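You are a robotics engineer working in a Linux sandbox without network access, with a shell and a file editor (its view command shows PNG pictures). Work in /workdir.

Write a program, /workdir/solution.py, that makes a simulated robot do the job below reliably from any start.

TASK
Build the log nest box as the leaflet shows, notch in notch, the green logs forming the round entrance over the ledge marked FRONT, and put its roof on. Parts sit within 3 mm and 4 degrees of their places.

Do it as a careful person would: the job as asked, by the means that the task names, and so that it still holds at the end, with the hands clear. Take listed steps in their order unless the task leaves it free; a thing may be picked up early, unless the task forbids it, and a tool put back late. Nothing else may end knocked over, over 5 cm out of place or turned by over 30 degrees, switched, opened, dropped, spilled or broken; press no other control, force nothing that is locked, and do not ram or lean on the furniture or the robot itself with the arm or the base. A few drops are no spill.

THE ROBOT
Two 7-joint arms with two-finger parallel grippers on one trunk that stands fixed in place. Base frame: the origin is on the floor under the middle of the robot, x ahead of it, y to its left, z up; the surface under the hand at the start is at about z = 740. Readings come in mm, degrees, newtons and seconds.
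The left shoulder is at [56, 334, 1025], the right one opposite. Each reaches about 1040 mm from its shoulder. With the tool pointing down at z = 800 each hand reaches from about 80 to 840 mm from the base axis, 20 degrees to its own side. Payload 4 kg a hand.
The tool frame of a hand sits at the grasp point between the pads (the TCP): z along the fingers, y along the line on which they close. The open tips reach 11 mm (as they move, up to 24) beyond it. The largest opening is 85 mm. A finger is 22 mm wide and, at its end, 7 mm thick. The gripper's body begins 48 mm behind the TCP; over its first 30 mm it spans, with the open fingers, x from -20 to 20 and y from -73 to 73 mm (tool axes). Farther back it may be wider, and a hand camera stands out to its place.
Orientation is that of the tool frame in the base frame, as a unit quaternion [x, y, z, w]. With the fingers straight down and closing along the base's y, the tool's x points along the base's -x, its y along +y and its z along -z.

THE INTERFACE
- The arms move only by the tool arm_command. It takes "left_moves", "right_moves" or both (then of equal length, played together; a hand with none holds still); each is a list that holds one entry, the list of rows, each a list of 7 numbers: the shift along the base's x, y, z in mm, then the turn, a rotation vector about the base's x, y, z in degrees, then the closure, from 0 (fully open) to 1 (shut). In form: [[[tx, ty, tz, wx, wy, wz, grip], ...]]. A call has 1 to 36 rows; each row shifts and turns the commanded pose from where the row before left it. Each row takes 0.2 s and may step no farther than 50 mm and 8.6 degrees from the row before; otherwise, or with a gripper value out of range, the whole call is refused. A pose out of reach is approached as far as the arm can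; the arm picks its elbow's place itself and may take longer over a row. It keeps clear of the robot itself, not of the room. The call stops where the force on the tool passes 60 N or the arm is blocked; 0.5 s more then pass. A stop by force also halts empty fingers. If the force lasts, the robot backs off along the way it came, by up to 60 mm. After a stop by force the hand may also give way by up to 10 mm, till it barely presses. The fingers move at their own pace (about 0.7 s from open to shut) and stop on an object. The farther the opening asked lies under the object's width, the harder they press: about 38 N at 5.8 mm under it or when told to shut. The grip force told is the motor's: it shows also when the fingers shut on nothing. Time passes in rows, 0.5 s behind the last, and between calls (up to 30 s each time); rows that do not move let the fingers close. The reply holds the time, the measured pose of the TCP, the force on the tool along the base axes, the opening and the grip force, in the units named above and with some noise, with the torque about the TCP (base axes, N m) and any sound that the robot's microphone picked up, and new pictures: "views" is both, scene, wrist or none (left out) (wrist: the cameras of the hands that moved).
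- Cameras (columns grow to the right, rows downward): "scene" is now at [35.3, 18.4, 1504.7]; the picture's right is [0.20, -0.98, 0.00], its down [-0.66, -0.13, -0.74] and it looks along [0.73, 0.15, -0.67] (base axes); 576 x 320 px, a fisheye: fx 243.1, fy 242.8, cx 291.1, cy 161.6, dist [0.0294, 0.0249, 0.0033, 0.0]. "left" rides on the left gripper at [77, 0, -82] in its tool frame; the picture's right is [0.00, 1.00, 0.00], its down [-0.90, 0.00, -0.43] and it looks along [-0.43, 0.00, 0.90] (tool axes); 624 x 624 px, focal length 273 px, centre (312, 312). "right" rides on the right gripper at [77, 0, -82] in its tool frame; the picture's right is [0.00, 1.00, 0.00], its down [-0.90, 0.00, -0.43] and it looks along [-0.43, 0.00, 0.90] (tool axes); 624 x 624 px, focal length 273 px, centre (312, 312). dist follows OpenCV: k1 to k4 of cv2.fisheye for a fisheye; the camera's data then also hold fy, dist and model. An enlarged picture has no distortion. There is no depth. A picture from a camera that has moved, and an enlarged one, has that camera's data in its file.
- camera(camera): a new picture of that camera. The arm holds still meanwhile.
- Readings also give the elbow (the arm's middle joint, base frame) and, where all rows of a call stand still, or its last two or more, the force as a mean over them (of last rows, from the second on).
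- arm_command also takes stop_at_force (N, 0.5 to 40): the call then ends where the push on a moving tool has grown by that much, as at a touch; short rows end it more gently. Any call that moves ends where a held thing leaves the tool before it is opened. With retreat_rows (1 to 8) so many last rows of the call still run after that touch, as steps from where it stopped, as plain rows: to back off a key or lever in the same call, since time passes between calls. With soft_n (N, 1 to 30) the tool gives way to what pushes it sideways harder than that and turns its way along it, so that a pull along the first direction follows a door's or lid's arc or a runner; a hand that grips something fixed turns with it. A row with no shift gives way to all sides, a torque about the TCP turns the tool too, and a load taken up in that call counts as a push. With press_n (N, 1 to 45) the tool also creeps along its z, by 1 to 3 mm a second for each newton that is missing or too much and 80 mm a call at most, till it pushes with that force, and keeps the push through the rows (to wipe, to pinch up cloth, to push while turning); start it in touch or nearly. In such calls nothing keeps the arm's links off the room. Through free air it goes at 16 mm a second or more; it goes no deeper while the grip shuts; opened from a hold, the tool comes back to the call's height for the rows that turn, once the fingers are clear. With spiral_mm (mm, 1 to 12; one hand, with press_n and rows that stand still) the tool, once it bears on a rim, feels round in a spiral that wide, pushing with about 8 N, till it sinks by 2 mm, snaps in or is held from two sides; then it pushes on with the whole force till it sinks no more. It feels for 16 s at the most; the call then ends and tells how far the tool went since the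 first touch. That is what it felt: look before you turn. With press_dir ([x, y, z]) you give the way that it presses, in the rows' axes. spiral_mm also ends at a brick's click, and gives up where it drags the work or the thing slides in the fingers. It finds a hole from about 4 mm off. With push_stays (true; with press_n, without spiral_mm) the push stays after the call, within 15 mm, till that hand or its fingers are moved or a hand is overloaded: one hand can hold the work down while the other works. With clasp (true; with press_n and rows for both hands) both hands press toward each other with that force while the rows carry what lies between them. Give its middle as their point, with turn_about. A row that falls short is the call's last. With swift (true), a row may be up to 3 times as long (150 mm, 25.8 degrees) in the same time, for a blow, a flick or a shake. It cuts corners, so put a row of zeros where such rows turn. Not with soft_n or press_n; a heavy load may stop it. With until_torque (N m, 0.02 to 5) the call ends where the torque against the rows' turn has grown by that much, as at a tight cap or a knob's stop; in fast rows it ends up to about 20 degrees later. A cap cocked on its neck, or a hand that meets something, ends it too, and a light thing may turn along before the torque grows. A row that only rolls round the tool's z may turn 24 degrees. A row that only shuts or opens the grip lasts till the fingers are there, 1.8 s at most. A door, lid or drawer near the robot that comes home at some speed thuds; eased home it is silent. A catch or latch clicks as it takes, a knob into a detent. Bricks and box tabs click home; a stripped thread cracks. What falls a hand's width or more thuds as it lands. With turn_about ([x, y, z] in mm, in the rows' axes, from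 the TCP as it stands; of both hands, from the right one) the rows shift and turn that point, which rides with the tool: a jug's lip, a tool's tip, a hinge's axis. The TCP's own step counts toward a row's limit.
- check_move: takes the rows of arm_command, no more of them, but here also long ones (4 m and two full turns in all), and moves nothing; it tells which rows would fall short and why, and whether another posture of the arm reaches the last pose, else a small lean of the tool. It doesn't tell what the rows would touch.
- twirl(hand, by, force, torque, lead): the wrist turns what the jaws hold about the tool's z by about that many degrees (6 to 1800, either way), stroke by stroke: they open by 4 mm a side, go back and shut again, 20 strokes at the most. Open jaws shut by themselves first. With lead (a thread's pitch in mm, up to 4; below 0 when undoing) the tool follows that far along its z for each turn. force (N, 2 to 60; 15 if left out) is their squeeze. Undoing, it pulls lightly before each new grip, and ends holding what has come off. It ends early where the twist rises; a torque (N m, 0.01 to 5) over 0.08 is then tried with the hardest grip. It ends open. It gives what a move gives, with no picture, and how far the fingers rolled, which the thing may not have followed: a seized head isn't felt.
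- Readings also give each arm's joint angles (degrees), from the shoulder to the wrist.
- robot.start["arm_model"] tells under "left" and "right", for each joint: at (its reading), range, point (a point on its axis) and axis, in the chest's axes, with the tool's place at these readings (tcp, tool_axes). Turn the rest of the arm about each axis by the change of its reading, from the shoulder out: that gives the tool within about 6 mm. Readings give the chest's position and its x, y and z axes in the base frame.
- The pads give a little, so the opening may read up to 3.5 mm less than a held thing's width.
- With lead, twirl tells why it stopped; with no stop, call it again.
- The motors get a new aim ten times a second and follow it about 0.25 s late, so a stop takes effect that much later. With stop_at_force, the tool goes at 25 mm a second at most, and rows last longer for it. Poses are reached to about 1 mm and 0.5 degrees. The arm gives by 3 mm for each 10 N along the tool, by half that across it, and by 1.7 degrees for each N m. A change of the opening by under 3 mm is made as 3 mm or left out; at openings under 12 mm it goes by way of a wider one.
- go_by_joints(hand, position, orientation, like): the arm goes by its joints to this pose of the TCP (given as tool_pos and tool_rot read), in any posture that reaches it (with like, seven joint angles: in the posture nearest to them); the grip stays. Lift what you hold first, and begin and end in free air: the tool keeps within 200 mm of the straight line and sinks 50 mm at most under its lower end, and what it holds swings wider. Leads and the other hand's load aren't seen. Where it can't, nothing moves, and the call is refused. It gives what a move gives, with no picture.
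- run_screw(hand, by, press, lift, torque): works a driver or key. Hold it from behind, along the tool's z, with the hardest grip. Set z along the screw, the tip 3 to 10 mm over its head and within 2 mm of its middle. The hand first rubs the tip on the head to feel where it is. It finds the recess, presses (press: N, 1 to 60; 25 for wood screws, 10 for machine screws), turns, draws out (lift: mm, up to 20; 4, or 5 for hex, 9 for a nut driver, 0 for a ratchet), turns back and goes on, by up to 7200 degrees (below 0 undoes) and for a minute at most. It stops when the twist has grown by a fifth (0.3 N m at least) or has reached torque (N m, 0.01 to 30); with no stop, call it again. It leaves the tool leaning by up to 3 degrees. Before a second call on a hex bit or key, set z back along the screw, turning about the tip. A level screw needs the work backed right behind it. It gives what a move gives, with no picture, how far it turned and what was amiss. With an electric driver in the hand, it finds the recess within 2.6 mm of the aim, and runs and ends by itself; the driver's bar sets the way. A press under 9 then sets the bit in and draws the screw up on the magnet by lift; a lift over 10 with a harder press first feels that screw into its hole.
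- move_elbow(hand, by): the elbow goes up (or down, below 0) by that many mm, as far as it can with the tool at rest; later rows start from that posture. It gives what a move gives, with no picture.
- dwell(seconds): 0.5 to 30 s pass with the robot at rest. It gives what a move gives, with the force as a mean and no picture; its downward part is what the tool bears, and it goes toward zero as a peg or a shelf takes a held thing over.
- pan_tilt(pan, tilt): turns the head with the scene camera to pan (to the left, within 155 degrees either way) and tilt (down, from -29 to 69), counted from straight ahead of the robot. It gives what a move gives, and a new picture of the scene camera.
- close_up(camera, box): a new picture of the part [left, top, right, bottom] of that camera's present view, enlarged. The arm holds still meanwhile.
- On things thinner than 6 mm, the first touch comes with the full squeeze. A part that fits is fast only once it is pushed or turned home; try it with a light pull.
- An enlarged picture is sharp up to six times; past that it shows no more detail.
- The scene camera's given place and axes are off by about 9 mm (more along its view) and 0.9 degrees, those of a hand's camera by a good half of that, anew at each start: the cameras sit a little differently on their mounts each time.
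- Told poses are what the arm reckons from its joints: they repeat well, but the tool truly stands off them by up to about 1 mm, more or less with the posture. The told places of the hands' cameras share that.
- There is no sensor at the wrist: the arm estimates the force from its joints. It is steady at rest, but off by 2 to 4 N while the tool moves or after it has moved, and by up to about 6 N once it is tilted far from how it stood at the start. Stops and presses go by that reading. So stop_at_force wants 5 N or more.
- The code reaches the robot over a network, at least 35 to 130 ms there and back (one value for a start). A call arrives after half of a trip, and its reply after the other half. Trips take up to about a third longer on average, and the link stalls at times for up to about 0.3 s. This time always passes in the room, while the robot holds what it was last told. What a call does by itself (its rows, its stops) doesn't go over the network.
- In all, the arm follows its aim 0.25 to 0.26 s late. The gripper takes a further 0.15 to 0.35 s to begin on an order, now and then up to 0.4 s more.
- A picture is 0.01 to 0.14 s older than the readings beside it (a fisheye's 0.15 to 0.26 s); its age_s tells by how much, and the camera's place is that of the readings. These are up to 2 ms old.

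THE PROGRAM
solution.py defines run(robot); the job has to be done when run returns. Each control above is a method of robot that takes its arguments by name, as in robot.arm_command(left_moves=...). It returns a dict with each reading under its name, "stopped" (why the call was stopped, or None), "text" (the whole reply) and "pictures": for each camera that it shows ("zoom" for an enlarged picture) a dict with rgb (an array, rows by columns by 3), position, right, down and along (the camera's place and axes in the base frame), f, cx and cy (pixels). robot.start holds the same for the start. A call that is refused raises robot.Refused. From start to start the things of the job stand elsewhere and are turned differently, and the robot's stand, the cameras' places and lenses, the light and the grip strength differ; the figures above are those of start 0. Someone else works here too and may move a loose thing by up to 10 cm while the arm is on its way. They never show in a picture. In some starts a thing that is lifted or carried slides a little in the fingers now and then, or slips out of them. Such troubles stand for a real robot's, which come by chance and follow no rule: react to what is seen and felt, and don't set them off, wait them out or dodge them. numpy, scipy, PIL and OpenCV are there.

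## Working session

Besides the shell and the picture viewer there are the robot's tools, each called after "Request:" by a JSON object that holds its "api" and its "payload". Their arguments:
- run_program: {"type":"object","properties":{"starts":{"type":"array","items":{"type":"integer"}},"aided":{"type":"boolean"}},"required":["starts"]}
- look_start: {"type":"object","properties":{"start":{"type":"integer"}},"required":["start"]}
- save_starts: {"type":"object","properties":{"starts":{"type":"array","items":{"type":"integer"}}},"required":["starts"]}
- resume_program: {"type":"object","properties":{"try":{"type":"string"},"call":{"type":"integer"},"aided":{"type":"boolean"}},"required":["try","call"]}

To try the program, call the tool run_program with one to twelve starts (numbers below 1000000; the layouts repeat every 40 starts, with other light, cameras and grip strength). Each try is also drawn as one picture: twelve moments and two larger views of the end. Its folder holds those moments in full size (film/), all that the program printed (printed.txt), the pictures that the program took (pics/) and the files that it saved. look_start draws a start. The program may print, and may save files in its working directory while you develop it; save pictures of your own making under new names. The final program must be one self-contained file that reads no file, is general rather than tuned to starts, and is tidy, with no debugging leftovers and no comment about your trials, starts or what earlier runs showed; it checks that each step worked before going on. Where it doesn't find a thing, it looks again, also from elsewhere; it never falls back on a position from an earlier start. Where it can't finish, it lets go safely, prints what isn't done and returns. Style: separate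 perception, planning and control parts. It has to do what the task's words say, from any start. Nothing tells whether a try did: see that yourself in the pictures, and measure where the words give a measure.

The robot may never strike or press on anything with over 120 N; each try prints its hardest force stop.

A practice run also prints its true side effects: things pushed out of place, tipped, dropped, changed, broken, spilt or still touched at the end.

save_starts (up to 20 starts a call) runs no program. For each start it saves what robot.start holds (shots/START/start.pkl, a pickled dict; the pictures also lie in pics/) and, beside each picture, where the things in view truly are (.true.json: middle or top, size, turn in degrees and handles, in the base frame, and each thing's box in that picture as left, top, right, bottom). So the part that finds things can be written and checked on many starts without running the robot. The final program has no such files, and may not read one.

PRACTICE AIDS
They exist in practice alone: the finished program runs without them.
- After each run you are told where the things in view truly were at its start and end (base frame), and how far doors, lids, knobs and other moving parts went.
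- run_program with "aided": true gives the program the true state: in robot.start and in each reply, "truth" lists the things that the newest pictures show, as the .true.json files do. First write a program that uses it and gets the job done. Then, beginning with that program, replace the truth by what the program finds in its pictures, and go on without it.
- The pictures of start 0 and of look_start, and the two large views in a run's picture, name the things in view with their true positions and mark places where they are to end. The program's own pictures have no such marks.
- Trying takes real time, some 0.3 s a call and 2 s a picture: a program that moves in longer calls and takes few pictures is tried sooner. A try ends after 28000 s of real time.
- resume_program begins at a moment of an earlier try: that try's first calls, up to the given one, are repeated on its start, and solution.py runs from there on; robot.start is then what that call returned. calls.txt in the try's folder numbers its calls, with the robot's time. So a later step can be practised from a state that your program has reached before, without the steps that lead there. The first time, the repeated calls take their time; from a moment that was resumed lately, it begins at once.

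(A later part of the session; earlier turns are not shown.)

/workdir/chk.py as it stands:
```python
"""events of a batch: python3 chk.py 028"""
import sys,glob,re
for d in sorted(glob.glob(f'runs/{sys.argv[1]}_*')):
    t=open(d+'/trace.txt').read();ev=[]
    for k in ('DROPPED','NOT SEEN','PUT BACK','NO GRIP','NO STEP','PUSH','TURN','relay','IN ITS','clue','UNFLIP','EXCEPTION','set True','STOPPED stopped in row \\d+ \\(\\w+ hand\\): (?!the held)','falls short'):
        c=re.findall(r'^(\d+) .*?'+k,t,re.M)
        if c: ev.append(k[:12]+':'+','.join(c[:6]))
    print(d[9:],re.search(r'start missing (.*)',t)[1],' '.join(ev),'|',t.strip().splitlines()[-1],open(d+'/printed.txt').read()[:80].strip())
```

Request:
{"api": "run_program", "payload": {"starts": [138,161,162,163,164,165,166,167,168,169]}}

```text
start 138: the program ran to its end; ended at 591 s after 224 calls; force stops 0; side effects: none; picture: runs/028_start138/film.png
truly, at the start (base frame, mm): wall log middle [542.0, 137.0, 756.0], turned 19.0 degrees; wall log middle [537.0, 207.0, 756.0], turned -4.0 degrees; wall log middle [531.0, 256.0, 756.0], turned -2.0 degrees; wall log middle [538.0, 322.0, 756.0], turned 2.0 degrees; wall log middle [519.0, 368.0, 756.0], turned -2.0 degrees; wall log middle [537.0, 434.0, 756.0], turned -1.0 degrees; wall log middle [738.0, 154.0, 756.0], turned -3.0 degrees; wall log middle [724.0, 216.0, 756.0], turned 2.0 degrees; entrance log middle [527.0, -153.0, 756.0], turned -5.0 degrees; wall log middle [736.0, 264.0, 756.0], turned 7.0 degrees; wall log middle [728.0, 315.0, 756.0], turned -4.0 degrees; wall log middle [730.0, 363.0, 756.0], turned 1.0 degrees; entrance log middle [569.0, -198.0, 756.0], turned 0.0 degrees; wall log middle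 [787.0, 428.0, 756.0], turned 2.0 degrees; wall log middle [510.0, -257.0, 756.0], turned -6.0 degrees; wall log middle [518.0, -308.0, 756.0], turned -5.0 degrees
truly, at the end (base frame, mm): wall log middle [723.0, 0.0, 772.0], turned 90.0 degrees; wall log middle [724.0, 0.0, 837.0], turned 90.0 degrees; wall log middle [608.0, 0.0, 805.0], turned -90.0 degrees; wall log middle [666.0, 58.0, 821.0], turned 0.0 degrees; wall log middle [666.0, 57.0, 854.0], turned 0.0 degrees; wall log middle [607.0, 0.0, 772.0], turned -90.0 degrees; wall log middle [666.0, 58.0, 789.0], turned 0.0 degrees; entrance log middle [608.0, -1.0, 837.0], turned -90.0 degrees; wall log middle [665.0, 58.0, 886.0], turned 0.0 degrees; entrance log middle [608.0, 0.0, 870.0], turned 90.0 degrees; wall log middle [666.0, -58.0, 886.0], turned 0.0 degrees; wall log middle [724.0, -1.0, 805.0], turned -90.0 degrees; wall log middle [724.0, -1.0, 870.0], turned -90.0 degrees; gable middle [608.0, 0.0, 922.0], turned 90.0 degrees; gable middle [724.0, -1.0, 922.0], turned 90.0 degrees; nest box roof middle [666.0, 0.0, 941.0], turned -90.0 degrees

start 161: the program ran to its end; ended at 551 s after 203 calls; force stops 0; side effects: none; picture: runs/028_start161/film.png
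truly, at the start (base frame, mm): wall log middle [529.0, 204.0, 756.0], turned 8.0 degrees; wall log middle [547.0, 260.0, 756.0], turned -1.0 degrees; wall log middle [531.0, 300.0, 756.0], turned -1.0 degrees; wall log middle [531.0, 349.0, 756.0], turned -171.0 degrees; wall log middle [543.0, 418.0, 756.0], turned 3.0 degrees; wall log middle [533.0, 490.0, 756.0], turned 14.0 degrees; wall log middle [717.0, 192.0, 756.0], turned -8.0 degrees; wall log middle [765.0, 268.0, 756.0], turned -1.0 degrees; entrance log middle [554.0, -70.0, 756.0], turned 7.0 degrees; wall log middle [725.0, 310.0, 756.0], turned 2.0 degrees; wall log middle [815.0, 373.0, 756.0], turned -1.0 degrees; wall log middle [729.0, 424.0, 756.0], turned -2.0 degrees; entrance log middle [535.0, -172.0, 756.0], turned -3.0 degrees; wall log middle [723.0, 504.0, 756.0], turned -22.0 degrees; wall log middle [527.0, -223.0, 756.0], turned -1.0 degrees; wall log middle [535.0, -261.0, 756.0], turned 0.0 degrees
truly, at the end (base frame, mm): wall log middle [607.0, 50.0, 772.0], turned 90.0 degrees; wall log middle [666.0, -8.0, 854.0], turned 0.0 degrees; wall log middle [666.0, 107.0, 789.0], turned -180.0 degrees; wall log middle [608.0, 50.0, 805.0], turned -90.0 degrees; wall log middle [666.0, 108.0, 821.0], turned 0.0 degrees; wall log middle [665.0, -8.0, 789.0], turned 0.0 degrees; entrance log middle [607.0, 50.0, 837.0], turned 90.0 degrees; wall log middle [665.0, -8.0, 821.0], turned 0.0 degrees; wall log middle [665.0, 108.0, 854.0], turned 0.0 degrees; entrance log middle [607.0, 50.0, 870.0], turned 90.0 degrees; wall log middle [666.0, 108.0, 886.0], turned 0.0 degrees; wall log middle [665.0, -8.0, 886.0], turned 0.0 degrees; gable middle [723.0, 50.0, 922.0], turned -90.0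 degrees; gable middle [608.0, 50.0, 922.0], turned 90.0 degrees; nest box roof middle [666.0, 50.0, 940.0], turned -90.0 degrees

start 162: the program ran to its end; ended at 510 s after 199 calls; force stops 0; side effects: none; picture: runs/028_start162/film.png
truly, at the start (base frame, mm): wall log middle [563.0, 194.0, 756.0], turned 0.0 degrees; wall log middle [586.0, 257.0, 756.0], turned -2.0 degrees; wall log middle [592.0, 314.0, 756.0], turned -1.0 degrees; wall log middle [591.0, 374.0, 756.0], turned 1.0 degrees; wall log middle [573.0, 422.0, 756.0], turned -5.0 degrees; wall log middle [593.0, 518.0, 756.0], turned 5.0 degrees; wall log middle [857.0, 192.0, 756.0], turned 0.0 degrees; wall log middle [797.0, 249.0, 756.0], turned 2.0 degrees; entrance log middle [561.0, -68.0, 756.0], turned -5.0 degrees; wall log middle [780.0, 300.0, 756.0], turned -8.0 degrees; wall log middle [780.0, 361.0, 756.0], turned -1.0 degrees; wall log middle [826.0, 411.0, 756.0], turned -7.0 degrees; entrance log middle [564.0, -156.0, 756.0], turned 6.0 degrees; wall log middle [791.0, 491.0, 756.0], turned -10.0 degrees; wall log middle [580.0, -216.0, 756.0], turned -4.0 degrees; wall log middle [579.0, -277.0, 756.0], turned 4.0 degrees
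truly, at the end (base frame, mm): wall log middle [657.0, 50.0, 772.0], turned -90.0 degrees; wall log middle [657.0, 50.0, 805.0], turned -90.0 degrees; wall log middle [715.0, 108.0, 854.0], turned 0.0 degrees; wall log middle [715.0, 108.0, 886.0], turned 0.0 degrees; wall log middle [715.0, -8.0, 789.0], turned 0.0 degrees; entrance log middle [657.0, 50.0, 837.0], turned 90.0 degrees; wall log middle [715.0, -8.0, 821.0], turned 0.0 degrees; wall log middle [715.0, -8.0, 854.0], turned 0.0 degrees; entrance log middle [657.0, 50.0, 870.0], turned -90.0 degrees; wall log middle [715.0, -8.0, 886.0], turned 0.0 degrees; gable middle [773.0, 50.0, 922.0], turned -90.0 degrees; gable middle [657.0, 51.0, 922.0], turned 90.0 degrees; nest box roof middle [715.0, 51.0, 940.0], turned -90.0 degrees

start 163: the program ran to its end; ended at 599 s after 227 calls; force stops 0; side effects: none; picture: runs/028_start163/film.png
truly, at the start (base frame, mm): wall log middle [589.0, 153.0, 756.0], turned 1.0 degrees; wall log middle [584.0, 202.0, 756.0], turned -2.0 degrees; wall log middle [579.0, 271.0, 756.0], turned 1.0 degrees; wall log middle [585.0, 311.0, 756.0], turned 0.0 degrees; wall log middle [582.0, 366.0, 756.0], turned 1.0 degrees; wall log middle [560.0, 425.0, 756.0], turned -7.0 degrees; wall log middle [770.0, 144.0, 756.0], turned -15.0 degrees; wall log middle [780.0, 207.0, 756.0], turned -1.0 degrees; entrance log middle [641.0, -151.0, 756.0], turned -2.0 degrees; wall log middle [786.0, 257.0, 756.0], turned -3.0 degrees; wall log middle [782.0, 310.0, 756.0], turned 1.0 degrees; wall log middle [772.0, 363.0, 756.0], turned 3.0 degrees; entrance log middle [590.0, -211.0, 756.0], turned -12.0 degrees; wall log middle [818.0,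 439.0, 756.0], turned -9.0 degrees; wall log middle [575.0, -266.0, 756.0], turned 0.0 degrees; wall log middle [586.0, -318.0, 756.0], turned 11.0 degrees
truly, at the end (base frame, mm): wall log middle [773.0, 0.0, 870.0], turned 90.0 degrees; wall log middle [715.0, 57.0, 886.0], turned 0.0 degrees; wall log middle [657.0, -1.0, 772.0], turned -90.0 degrees; wall log middle [715.0, -59.0, 789.0], turned 0.0 degrees; entrance log middle [657.0, 0.0, 837.0], turned 90.0 degrees; wall log middle [657.0, 0.0, 805.0], turned -90.0 degrees; wall log middle [715.0, -58.0, 821.0], turned 0.0 degrees; entrance log middle [657.0, 0.0, 870.0], turned 90.0 degrees; wall log middle [715.0, -58.0, 854.0], turned 0.0 degrees; wall log middle [715.0, -59.0, 886.0], turned 0.0 degrees; gable middle [658.0, -1.0, 922.0], turned 90.0 degrees; nest box roof middle [715.0, -1.0, 940.0], turned -90.0 degrees

start 164: the program ran to its end; ended at 684 s after 263 calls; force stops 0; side effects: none; picture: runs/028_start164/film.png
truly, at the start (base frame, mm): wall log middle [547.0, 260.0, 756.0], turned -6.0 degrees; wall log middle [523.0, 317.0, 756.0], turned -2.0 degrees; wall log middle [517.0, 362.0, 756.0], turned 4.0 degrees; wall log middle [543.0, 421.0, 756.0], turned -1.0 degrees; wall log middle [533.0, 466.0, 756.0], turned -2.0 degrees; wall log middle [544.0, 550.0, 756.0], turned -9.0 degrees; wall log middle [734.0, 250.0, 756.0], turned 10.0 degrees; wall log middle [734.0, 312.0, 756.0], turned 0.0 degrees; entrance log middle [534.0, -54.0, 756.0], turned -6.0 degrees; wall log middle [714.0, 365.0, 756.0], turned -2.0 degrees; wall log middle [744.0, 417.0, 756.0], turned 5.0 degrees; wall log middle [726.0, 466.0, 756.0], turned -2.0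 degrees; entrance log middle [535.0, -107.0, 756.0], turned -1.0 degrees; wall log middle [860.0, 516.0, 756.0], turned -2.0 degrees; wall log middle [512.0, -168.0, 756.0], turned 2.0 degrees; wall log middle [520.0, -229.0, 756.0], turned 4.0 degrees
truly, at the end (base frame, mm): wall log middle [608.0, 100.0, 772.0], turned -90.0 degrees; wall log middle [608.0, 100.0, 805.0], turned -90.0 degrees; wall log middle [666.0, 42.0, 821.0], turned 0.0 degrees; wall log middle [665.0, 158.0, 854.0], turned 0.0 degrees; wall log middle [666.0, 158.0, 886.0], turned 0.0 degrees; wall log middle [665.0, 42.0, 886.0], turned 0.0 degrees; wall log middle [666.0, 158.0, 789.0], turned 0.0 degrees; entrance log middle [607.0, 100.0, 837.0], turned 90.0 degrees; wall log middle [666.0, 42.0, 789.0], turned 0.0 degrees; wall log middle [665.0, 42.0, 854.0], turned 0.0 degrees; entrance log middle [607.0, 100.0, 870.0], turned 90.0 degrees; wall log middle [666.0, 158.0, 821.0], turned 0.0 degrees; gable middle [607.0, 100.0, 922.0], turned 90.0 degrees; gable middle [724.0, 100.0, 922.0], turned -90.0 degrees; nest box roof middle [666.0, 100.0, 940.0], turned -90.0 degrees

start 165: the program ran to its end; ended at 656 s after 248 calls; force stops 0; side effects: none; picture: runs/028_start165/film.png
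truly, at the start (base frame, mm): wall log middle [593.0, 118.0, 756.0], turned 0.0 degrees; wall log middle [585.0, 172.0, 756.0], turned 0.0 degrees; wall log middle [585.0, 209.0, 756.0], turned -1.0 degrees; wall log middle [560.0, 259.0, 756.0], turned 6.0 degrees; wall log middle [586.0, 308.0, 756.0], turned -3.0 degrees; wall log middle [595.0, 357.0, 756.0], turned 0.0 degrees; wall log middle [695.0, 69.0, 756.0], turned 5.0 degrees; wall log middle [787.0, 150.0, 756.0], turned 2.0 degrees; entrance log middle [602.0, -185.0, 756.0], turned -14.0 degrees; wall log middle [794.0, 206.0, 756.0], turned -2.0 degrees; wall log middle [841.0, 267.0, 756.0], turned -2.0 degrees; wall log middle [788.0, 322.0, 756.0], turned 3.0 degrees; entrance log middle [585.0, -257.0, 756.0], turned -1.0 degrees; wall log middle [815.0, 382.0, 756.0], turned -9.0 degrees; wall log middle [564.0, -301.0, 756.0], turned -5.0 degrees; wall log middle [576.0, -374.0, 756.0], turned 1.0 degrees
truly, at the end (base frame, mm): wall log middle [773.0, -50.0, 870.0], turned 90.0 degrees; wall log middle [715.0, 8.0, 886.0], turned 0.0 degrees; wall log middle [773.0, -50.0, 837.0], turned 90.0 degrees; wall log middle [657.0, -50.0, 772.0], turned -90.0 degrees; wall log middle [657.0, -50.0, 805.0], turned -90.0 degrees; wall log middle [773.0, -50.0, 772.0], turned 90.0 degrees; wall log middle [773.0, -50.0, 805.0], turned 90.0 degrees; entrance log middle [657.0, -50.0, 837.0], turned -90.0 degrees; wall log middle [715.0, 8.0, 789.0], turned 0.0 degrees; wall log middle [715.0, 8.0, 821.0], turned 0.0 degrees; wall log middle [715.0, 8.0, 854.0], turned 0.0 degrees; entrance log middle [657.0, -50.0, 870.0], turned 90.0 degrees; wall log middle [715.0, -108.0, 854.0], turned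 0.0 degrees; wall log middle [715.0, -108.0, 886.0], turned 0.0 degrees; gable middle [657.0, -50.0, 922.0], turned 90.0 degrees; nest box roof middle [715.0, -50.0, 940.0], turned -90.0 degrees

start 166: the program ran to its end; ended at 614 s after 222 calls; force stops 0; side effects: none; picture: runs/028_start166/film.png
truly, at the start (base frame, mm): wall log middle [540.0, 131.0, 756.0], turned 4.0 degrees; wall log middle [516.0, 212.0, 756.0], turned 4.0 degrees; wall log middle [535.0, 259.0, 756.0], turned -1.0 degrees; wall log middle [522.0, 303.0, 756.0], turned 5.0 degrees; wall log middle [511.0, 367.0, 756.0], turned -5.0 degrees; wall log middle [547.0, 466.0, 756.0], turned -1.0 degrees; wall log middle [750.0, 120.0, 756.0], turned 2.0 degrees; wall log middle [704.0, 195.0, 756.0], turned 4.0 degrees; entrance log middle [554.0, -116.0, 756.0], turned -1.0 degrees; wall log middle [733.0, 257.0, 756.0], turned 9.0 degrees; wall log middle [713.0, 318.0, 756.0], turned -1.0 degrees; wall log middle [746.0, 370.0, 756.0], turned 1.0 degrees; entrance log middle [524.0, -204.0, 756.0], turned 1.0 degrees; wall log middle [831.0, 435.0, 756.0], turned 10.0 degrees; wall log middle [514.0, -258.0, 756.0], turned -1.0 degrees; wall log middle [535.0, -311.0, 756.0], turned 0.0 degrees
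truly, at the end (base frame, mm): wall log middle [665.0, 58.0, 789.0], turned 0.0 degrees; wall log middle [665.0, -58.0, 789.0], turned 0.0 degrees; wall log middle [665.0, 58.0, 854.0], turned 0.0 degrees; wall log middle [665.0, 58.0, 886.0], turned 0.0 degrees; wall log middle [607.0, 0.0, 772.0], turned -90.0 degrees; entrance log middle [607.0, 0.0, 837.0], turned 90.0 degrees; wall log middle [607.0, 0.0, 805.0], turned -90.0 degrees; wall log middle [666.0, 58.0, 821.0], turned 0.0 degrees; wall log middle [665.0, -58.0, 821.0], turned 0.0 degrees; entrance log middle [607.0, -1.0, 870.0], turned -90.0 degrees; wall log middle [665.0, -58.0, 854.0], turned 0.0 degrees; wall log middle [666.0, -58.0, 886.0], turned 0.0 degrees; gable middle [723.0, 0.0, 922.0], turned -90.0 degrees; gable middle [608.0, 0.0, 922.0], turned 90.0 degrees; nest box roof middle [666.0, 0.0, 940.0], turned -90.0 degrees

start 167: the program ran to its end; ended at 588 s after 221 calls; force stops 0; side effects: none; picture: runs/028_start167/film.png
truly, at the start (base frame, mm): wall log middle [574.0, 53.0, 756.0], turned -5.0 degrees; wall log middle [576.0, 122.0, 756.0], turned 0.0 degrees; wall log middle [582.0, 171.0, 756.0], turned -2.0 degrees; wall log middle [599.0, 225.0, 756.0], turned 0.0 degrees; wall log middle [585.0, 263.0, 756.0], turned -1.0 degrees; wall log middle [662.0, 366.0, 756.0], turned 5.0 degrees; wall log middle [790.0, 35.0, 756.0], turned 3.0 degrees; wall log middle [771.0, 100.0, 756.0], turned 5.0 degrees; entrance log middle [695.0, -225.0, 756.0], turned 5.0 degrees; wall log middle [779.0, 172.0, 756.0], turned 1.0 degrees; wall log middle [791.0, 221.0, 756.0], turned -1.0 degrees; wall log middle [780.0, 263.0, 756.0], turned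 1.0 degrees; entrance log middle [595.0, -281.0, 756.0], turned -6.0 degrees; wall log middle [729.0, 317.0, 756.0], turned 4.0 degrees; wall log middle [596.0, -361.0, 756.0], turned 10.0 degrees; wall log middle [585.0, -411.0, 756.0], turned 0.0 degrees
truly, at the end (base frame, mm): wall log middle [715.0, -159.0, 789.0], turned 0.0 degrees; wall log middle [715.0, -158.0, 821.0], turned 0.0 degrees; wall log middle [773.0, -101.0, 805.0], turned 90.0 degrees; wall log middle [773.0, -101.0, 837.0], turned 90.0 degrees; wall log middle [773.0, -101.0, 870.0], turned 90.0 degrees; wall log middle [773.0, -101.0, 772.0], turned 90.0 degrees; wall log middle [657.0, -100.0, 772.0], turned -90.0 degrees; entrance log middle [657.0, -100.0, 837.0], turned -90.0 degrees; wall log middle [657.0, -100.0, 805.0], turned -90.0 degrees; wall log middle [715.0, -42.0, 886.0], turned 0.0 degrees; entrance log middle [658.0, -100.0, 870.0], turned 90.0 degrees; wall log middle [715.0, -158.0, 854.0], turned 0.0 degrees; wall log middle [715.0, -158.0, 886.0], turned 0.0 degrees; gable middle [658.0, -100.0, 922.0], turned 90.0 degrees; nest box roof middle [715.0, -100.0, 940.0], turned -90.0 degrees

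start 168: the program ran to its end; ended at 990 s after 368 calls; force stops 0; side effects: none; picture: runs/028_start168/film.png
truly, at the start (base frame, mm): wall log middle [542.0, 125.0, 756.0], turned 5.0 degrees; wall log middle [539.0, 194.0, 756.0], turned -16.0 degrees; wall log middle [525.0, 267.0, 756.0], turned 0.0 degrees; wall log middle [517.0, 319.0, 756.0], turned -4.0 degrees; wall log middle [518.0, 377.0, 756.0], turned -1.0 degrees; wall log middle [545.0, 443.0, 756.0], turned 16.0 degrees; wall log middle [724.0, 124.0, 756.0], turned 5.0 degrees; wall log middle [721.0, 195.0, 756.0], turned -11.0 degrees; entrance log middle [520.0, -140.0, 756.0], turned 6.0 degrees; wall log middle [715.0, 267.0, 756.0], turned 1.0 degrees; wall log middle [724.0, 314.0, 756.0], turned -4.0 degrees; wall log middle [714.0, 358.0, 756.0], turned -2.0 degrees; entrance log middle [525.0, -214.0, 756.0], turned 10.0 degrees; wall log middle [748.0, 419.0, 756.0], turned -3.0 degrees; wall log middle [508.0, -271.0, 756.0], turned -1.0 degrees; wall log middle [535.0, -311.0, 756.0], turned 0.0 degrees
truly, at the end (base frame, mm): wall log middle [607.0, 0.0, 772.0], turned -90.0 degrees; wall log middle [607.0, 0.0, 805.0], turned -90.0 degrees; wall log middle [665.0, 58.0, 821.0], turned 0.0 degrees; wall log middle [665.0, 57.0, 854.0], turned 0.0 degrees; wall log middle [665.0, -59.0, 854.0], turned -180.0 degrees; wall log middle [665.0, 58.0, 886.0], turned 0.0 degrees; entrance log middle [607.0, -1.0, 837.0], turned 90.0 degrees; wall log middle [665.0, 57.0, 789.0], turned 0.0 degrees; wall log middle [665.0, -58.0, 789.0], turned 0.0 degrees; wall log middle [665.0, -58.0, 821.0], turned 0.0 degrees; entrance log middle [607.0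, 0.0, 870.0], turned -90.0 degrees; wall log middle [665.0, -58.0, 886.0], turned 0.0 degrees; gable middle [607.0, -1.0, 922.0], turned 90.0 degrees; gable middle [723.0, 0.0, 922.0], turned -90.0 degrees; nest box roof middle [665.0, 0.0, 940.0], turned -89.0 degrees

start 169: the program ran to its end; ended at 590 s after 222 calls; force stops 0; side effects: none; picture: runs/028_start169/film.png
truly, at the start (base frame, mm): wall log middle [546.0, 160.0, 756.0], turned 4.0 degrees; wall log middle [535.0, 207.0, 756.0], turned 0.0 degrees; wall log middle [551.0, 256.0, 756.0], turned 7.0 degrees; wall log middle [535.0, 311.0, 756.0], turned 0.0 degrees; wall log middle [537.0, 369.0, 756.0], turned -1.0 degrees; wall log middle [545.0, 462.0, 756.0], turned -4.0 degrees; wall log middle [762.0, 140.0, 756.0], turned 1.0 degrees; wall log middle [783.0, 190.0, 756.0], turned -3.0 degrees; entrance log middle [511.0, -163.0, 756.0], turned 3.0 degrees; wall log middle [813.0, 264.0, 756.0], turned -180.0 degrees; wall log middle [735.0, 306.0, 756.0], turned -2.0 degrees; wall log middle [747.0, 353.0, 756.0], turned -2.0 degrees; entrance log middle [535.0, -207.0, 756.0], turned -1.0 degrees; wall log middle [727.0, 433.0, 756.0], turned -15.0 degrees; wall log middle [528.0, -266.0, 756.0], turned 6.0 degrees; wall log middle [510.0, -316.0, 756.0], turned 1.0 degrees
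truly, at the end (base frame, mm): wall log middle [724.0, -1.0, 772.0], turned 90.0 degrees; wall log middle [724.0, -1.0, 805.0], turned 90.0 degrees; wall log middle [724.0, -1.0, 837.0], turned 90.0 degrees; wall log middle [608.0, -1.0, 805.0], turned -90.0 degrees; wall log middle [666.0, 57.0, 821.0], turned 0.0 degrees; wall log middle [665.0, 57.0, 854.0], turned 0.0 degrees; wall log middle [607.0, -1.0, 772.0], turned -90.0 degrees; wall log middle [665.0, 57.0, 789.0], turned 0.0 degrees; entrance log middle [608.0, -1.0, 837.0], turned -90.0 degrees; wall log middle [665.0, -59.0, 886.0], turned -180.0 degrees; wall log middle [666.0, 57.0, 886.0], turned 0.0 degrees; entrance log middle [607.0, -1.0, 870.0], turned -90.0 degrees; wall log middle [723.0, -1.0, 870.0], turned -90.0 degrees; gable middle [608.0, -1.0, 922.0], turned 90.0 degrees; nest box roof middle [666.0, 0.0, 940.0], turned -90.0 degrees
```

```bash
cd /workdir && cp -r src src_b6 2>/dev/null; python3 chk.py 028 | head -150; df -h /workdir | tail -1; ls
```

```text
start138 [] DROPPED:47 | 224 END 367 MB 53 s cpu 
start161 []  | 203 END 368 MB 48 s cpu 
start162 []  | 199 END 368 MB 45 s cpu 
start163 [] relay:190 | 227 END 368 MB 52 s cpu 
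start164 [] DROPPED:122,171 TURN:188 | 263 END 370 MB 72 s cpu 
start165 [] DROPPED:66 TURN:83 relay:202 | 248 END 368 MB 56 s cpu 
start166 []  | 222 END 369 MB 54 s cpu 
start167 [] relay:108,174 | 221 END 368 MB 52 s cpu 
start168 [] DROPPED:29,108,298 PUSH:55 TURN:101,124,314 relay:46,77,282 | 368 END 369 MB 106 s cpu 
start169 [] DROPPED:95 | 222 END 369 MB 57 s cpu 
/dev/vda        252G   12G   70G  15% /
build.sh
cal0.npy
cal0.py
cal007.pkl
cal2.pkl
calset.pkl
chk.py
col.py
dev.py
devtail.py
e1.py
ev.sh
ev2.sh
geo1.py
geo2.py
geo3.py
geo4.py
geo5.py
h.pkl
hov.py
hov2.py
lib.py
mont.py
mv.py
o.pkl
o.txt
ortho0.py
pairs.pkl
parts007.pkl
pics
rect.py
resume.py
rows.pkl
rp.py
runs
shots
sit0.pkl
sit48.pkl
solution.py
src
src_b1
src_b2
src_b3
src_b4
src_b5
src_b6
src_ctx2
src_ctx3
start0
strip.py
sub.py
t1.py
t10.py
t11.py
t12.py
t13.py
t14.py
t15.py
t16.py
t17.py
t18.py
t19.py
t2.py
t20.py
t21.py
t22.py
t3.py
t30.py
t31.py
t32.py
t33.py
t34.py
t35.py
t4.py
t40.py
t41.py
t42.py
t43.py
t44.py
t45.py
t46.py
t5.py
t50.py
t51.py
t52.py
t53.py
t54.py
t55.py
t56.py
t57.py
t58.py
t59.py
t6.py
t60.py
t61.py
t62.py
t63.py
t64.py
t65.py
t66.py
t67.py
t68.py
t69.py
t7.py
t70.py
t71.py
t72.py
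t73.py
t74.py
t8.py
t9.py
test_drop.py
test_stereo.py
test_turn.py
tri.py
truebase.pkl
```

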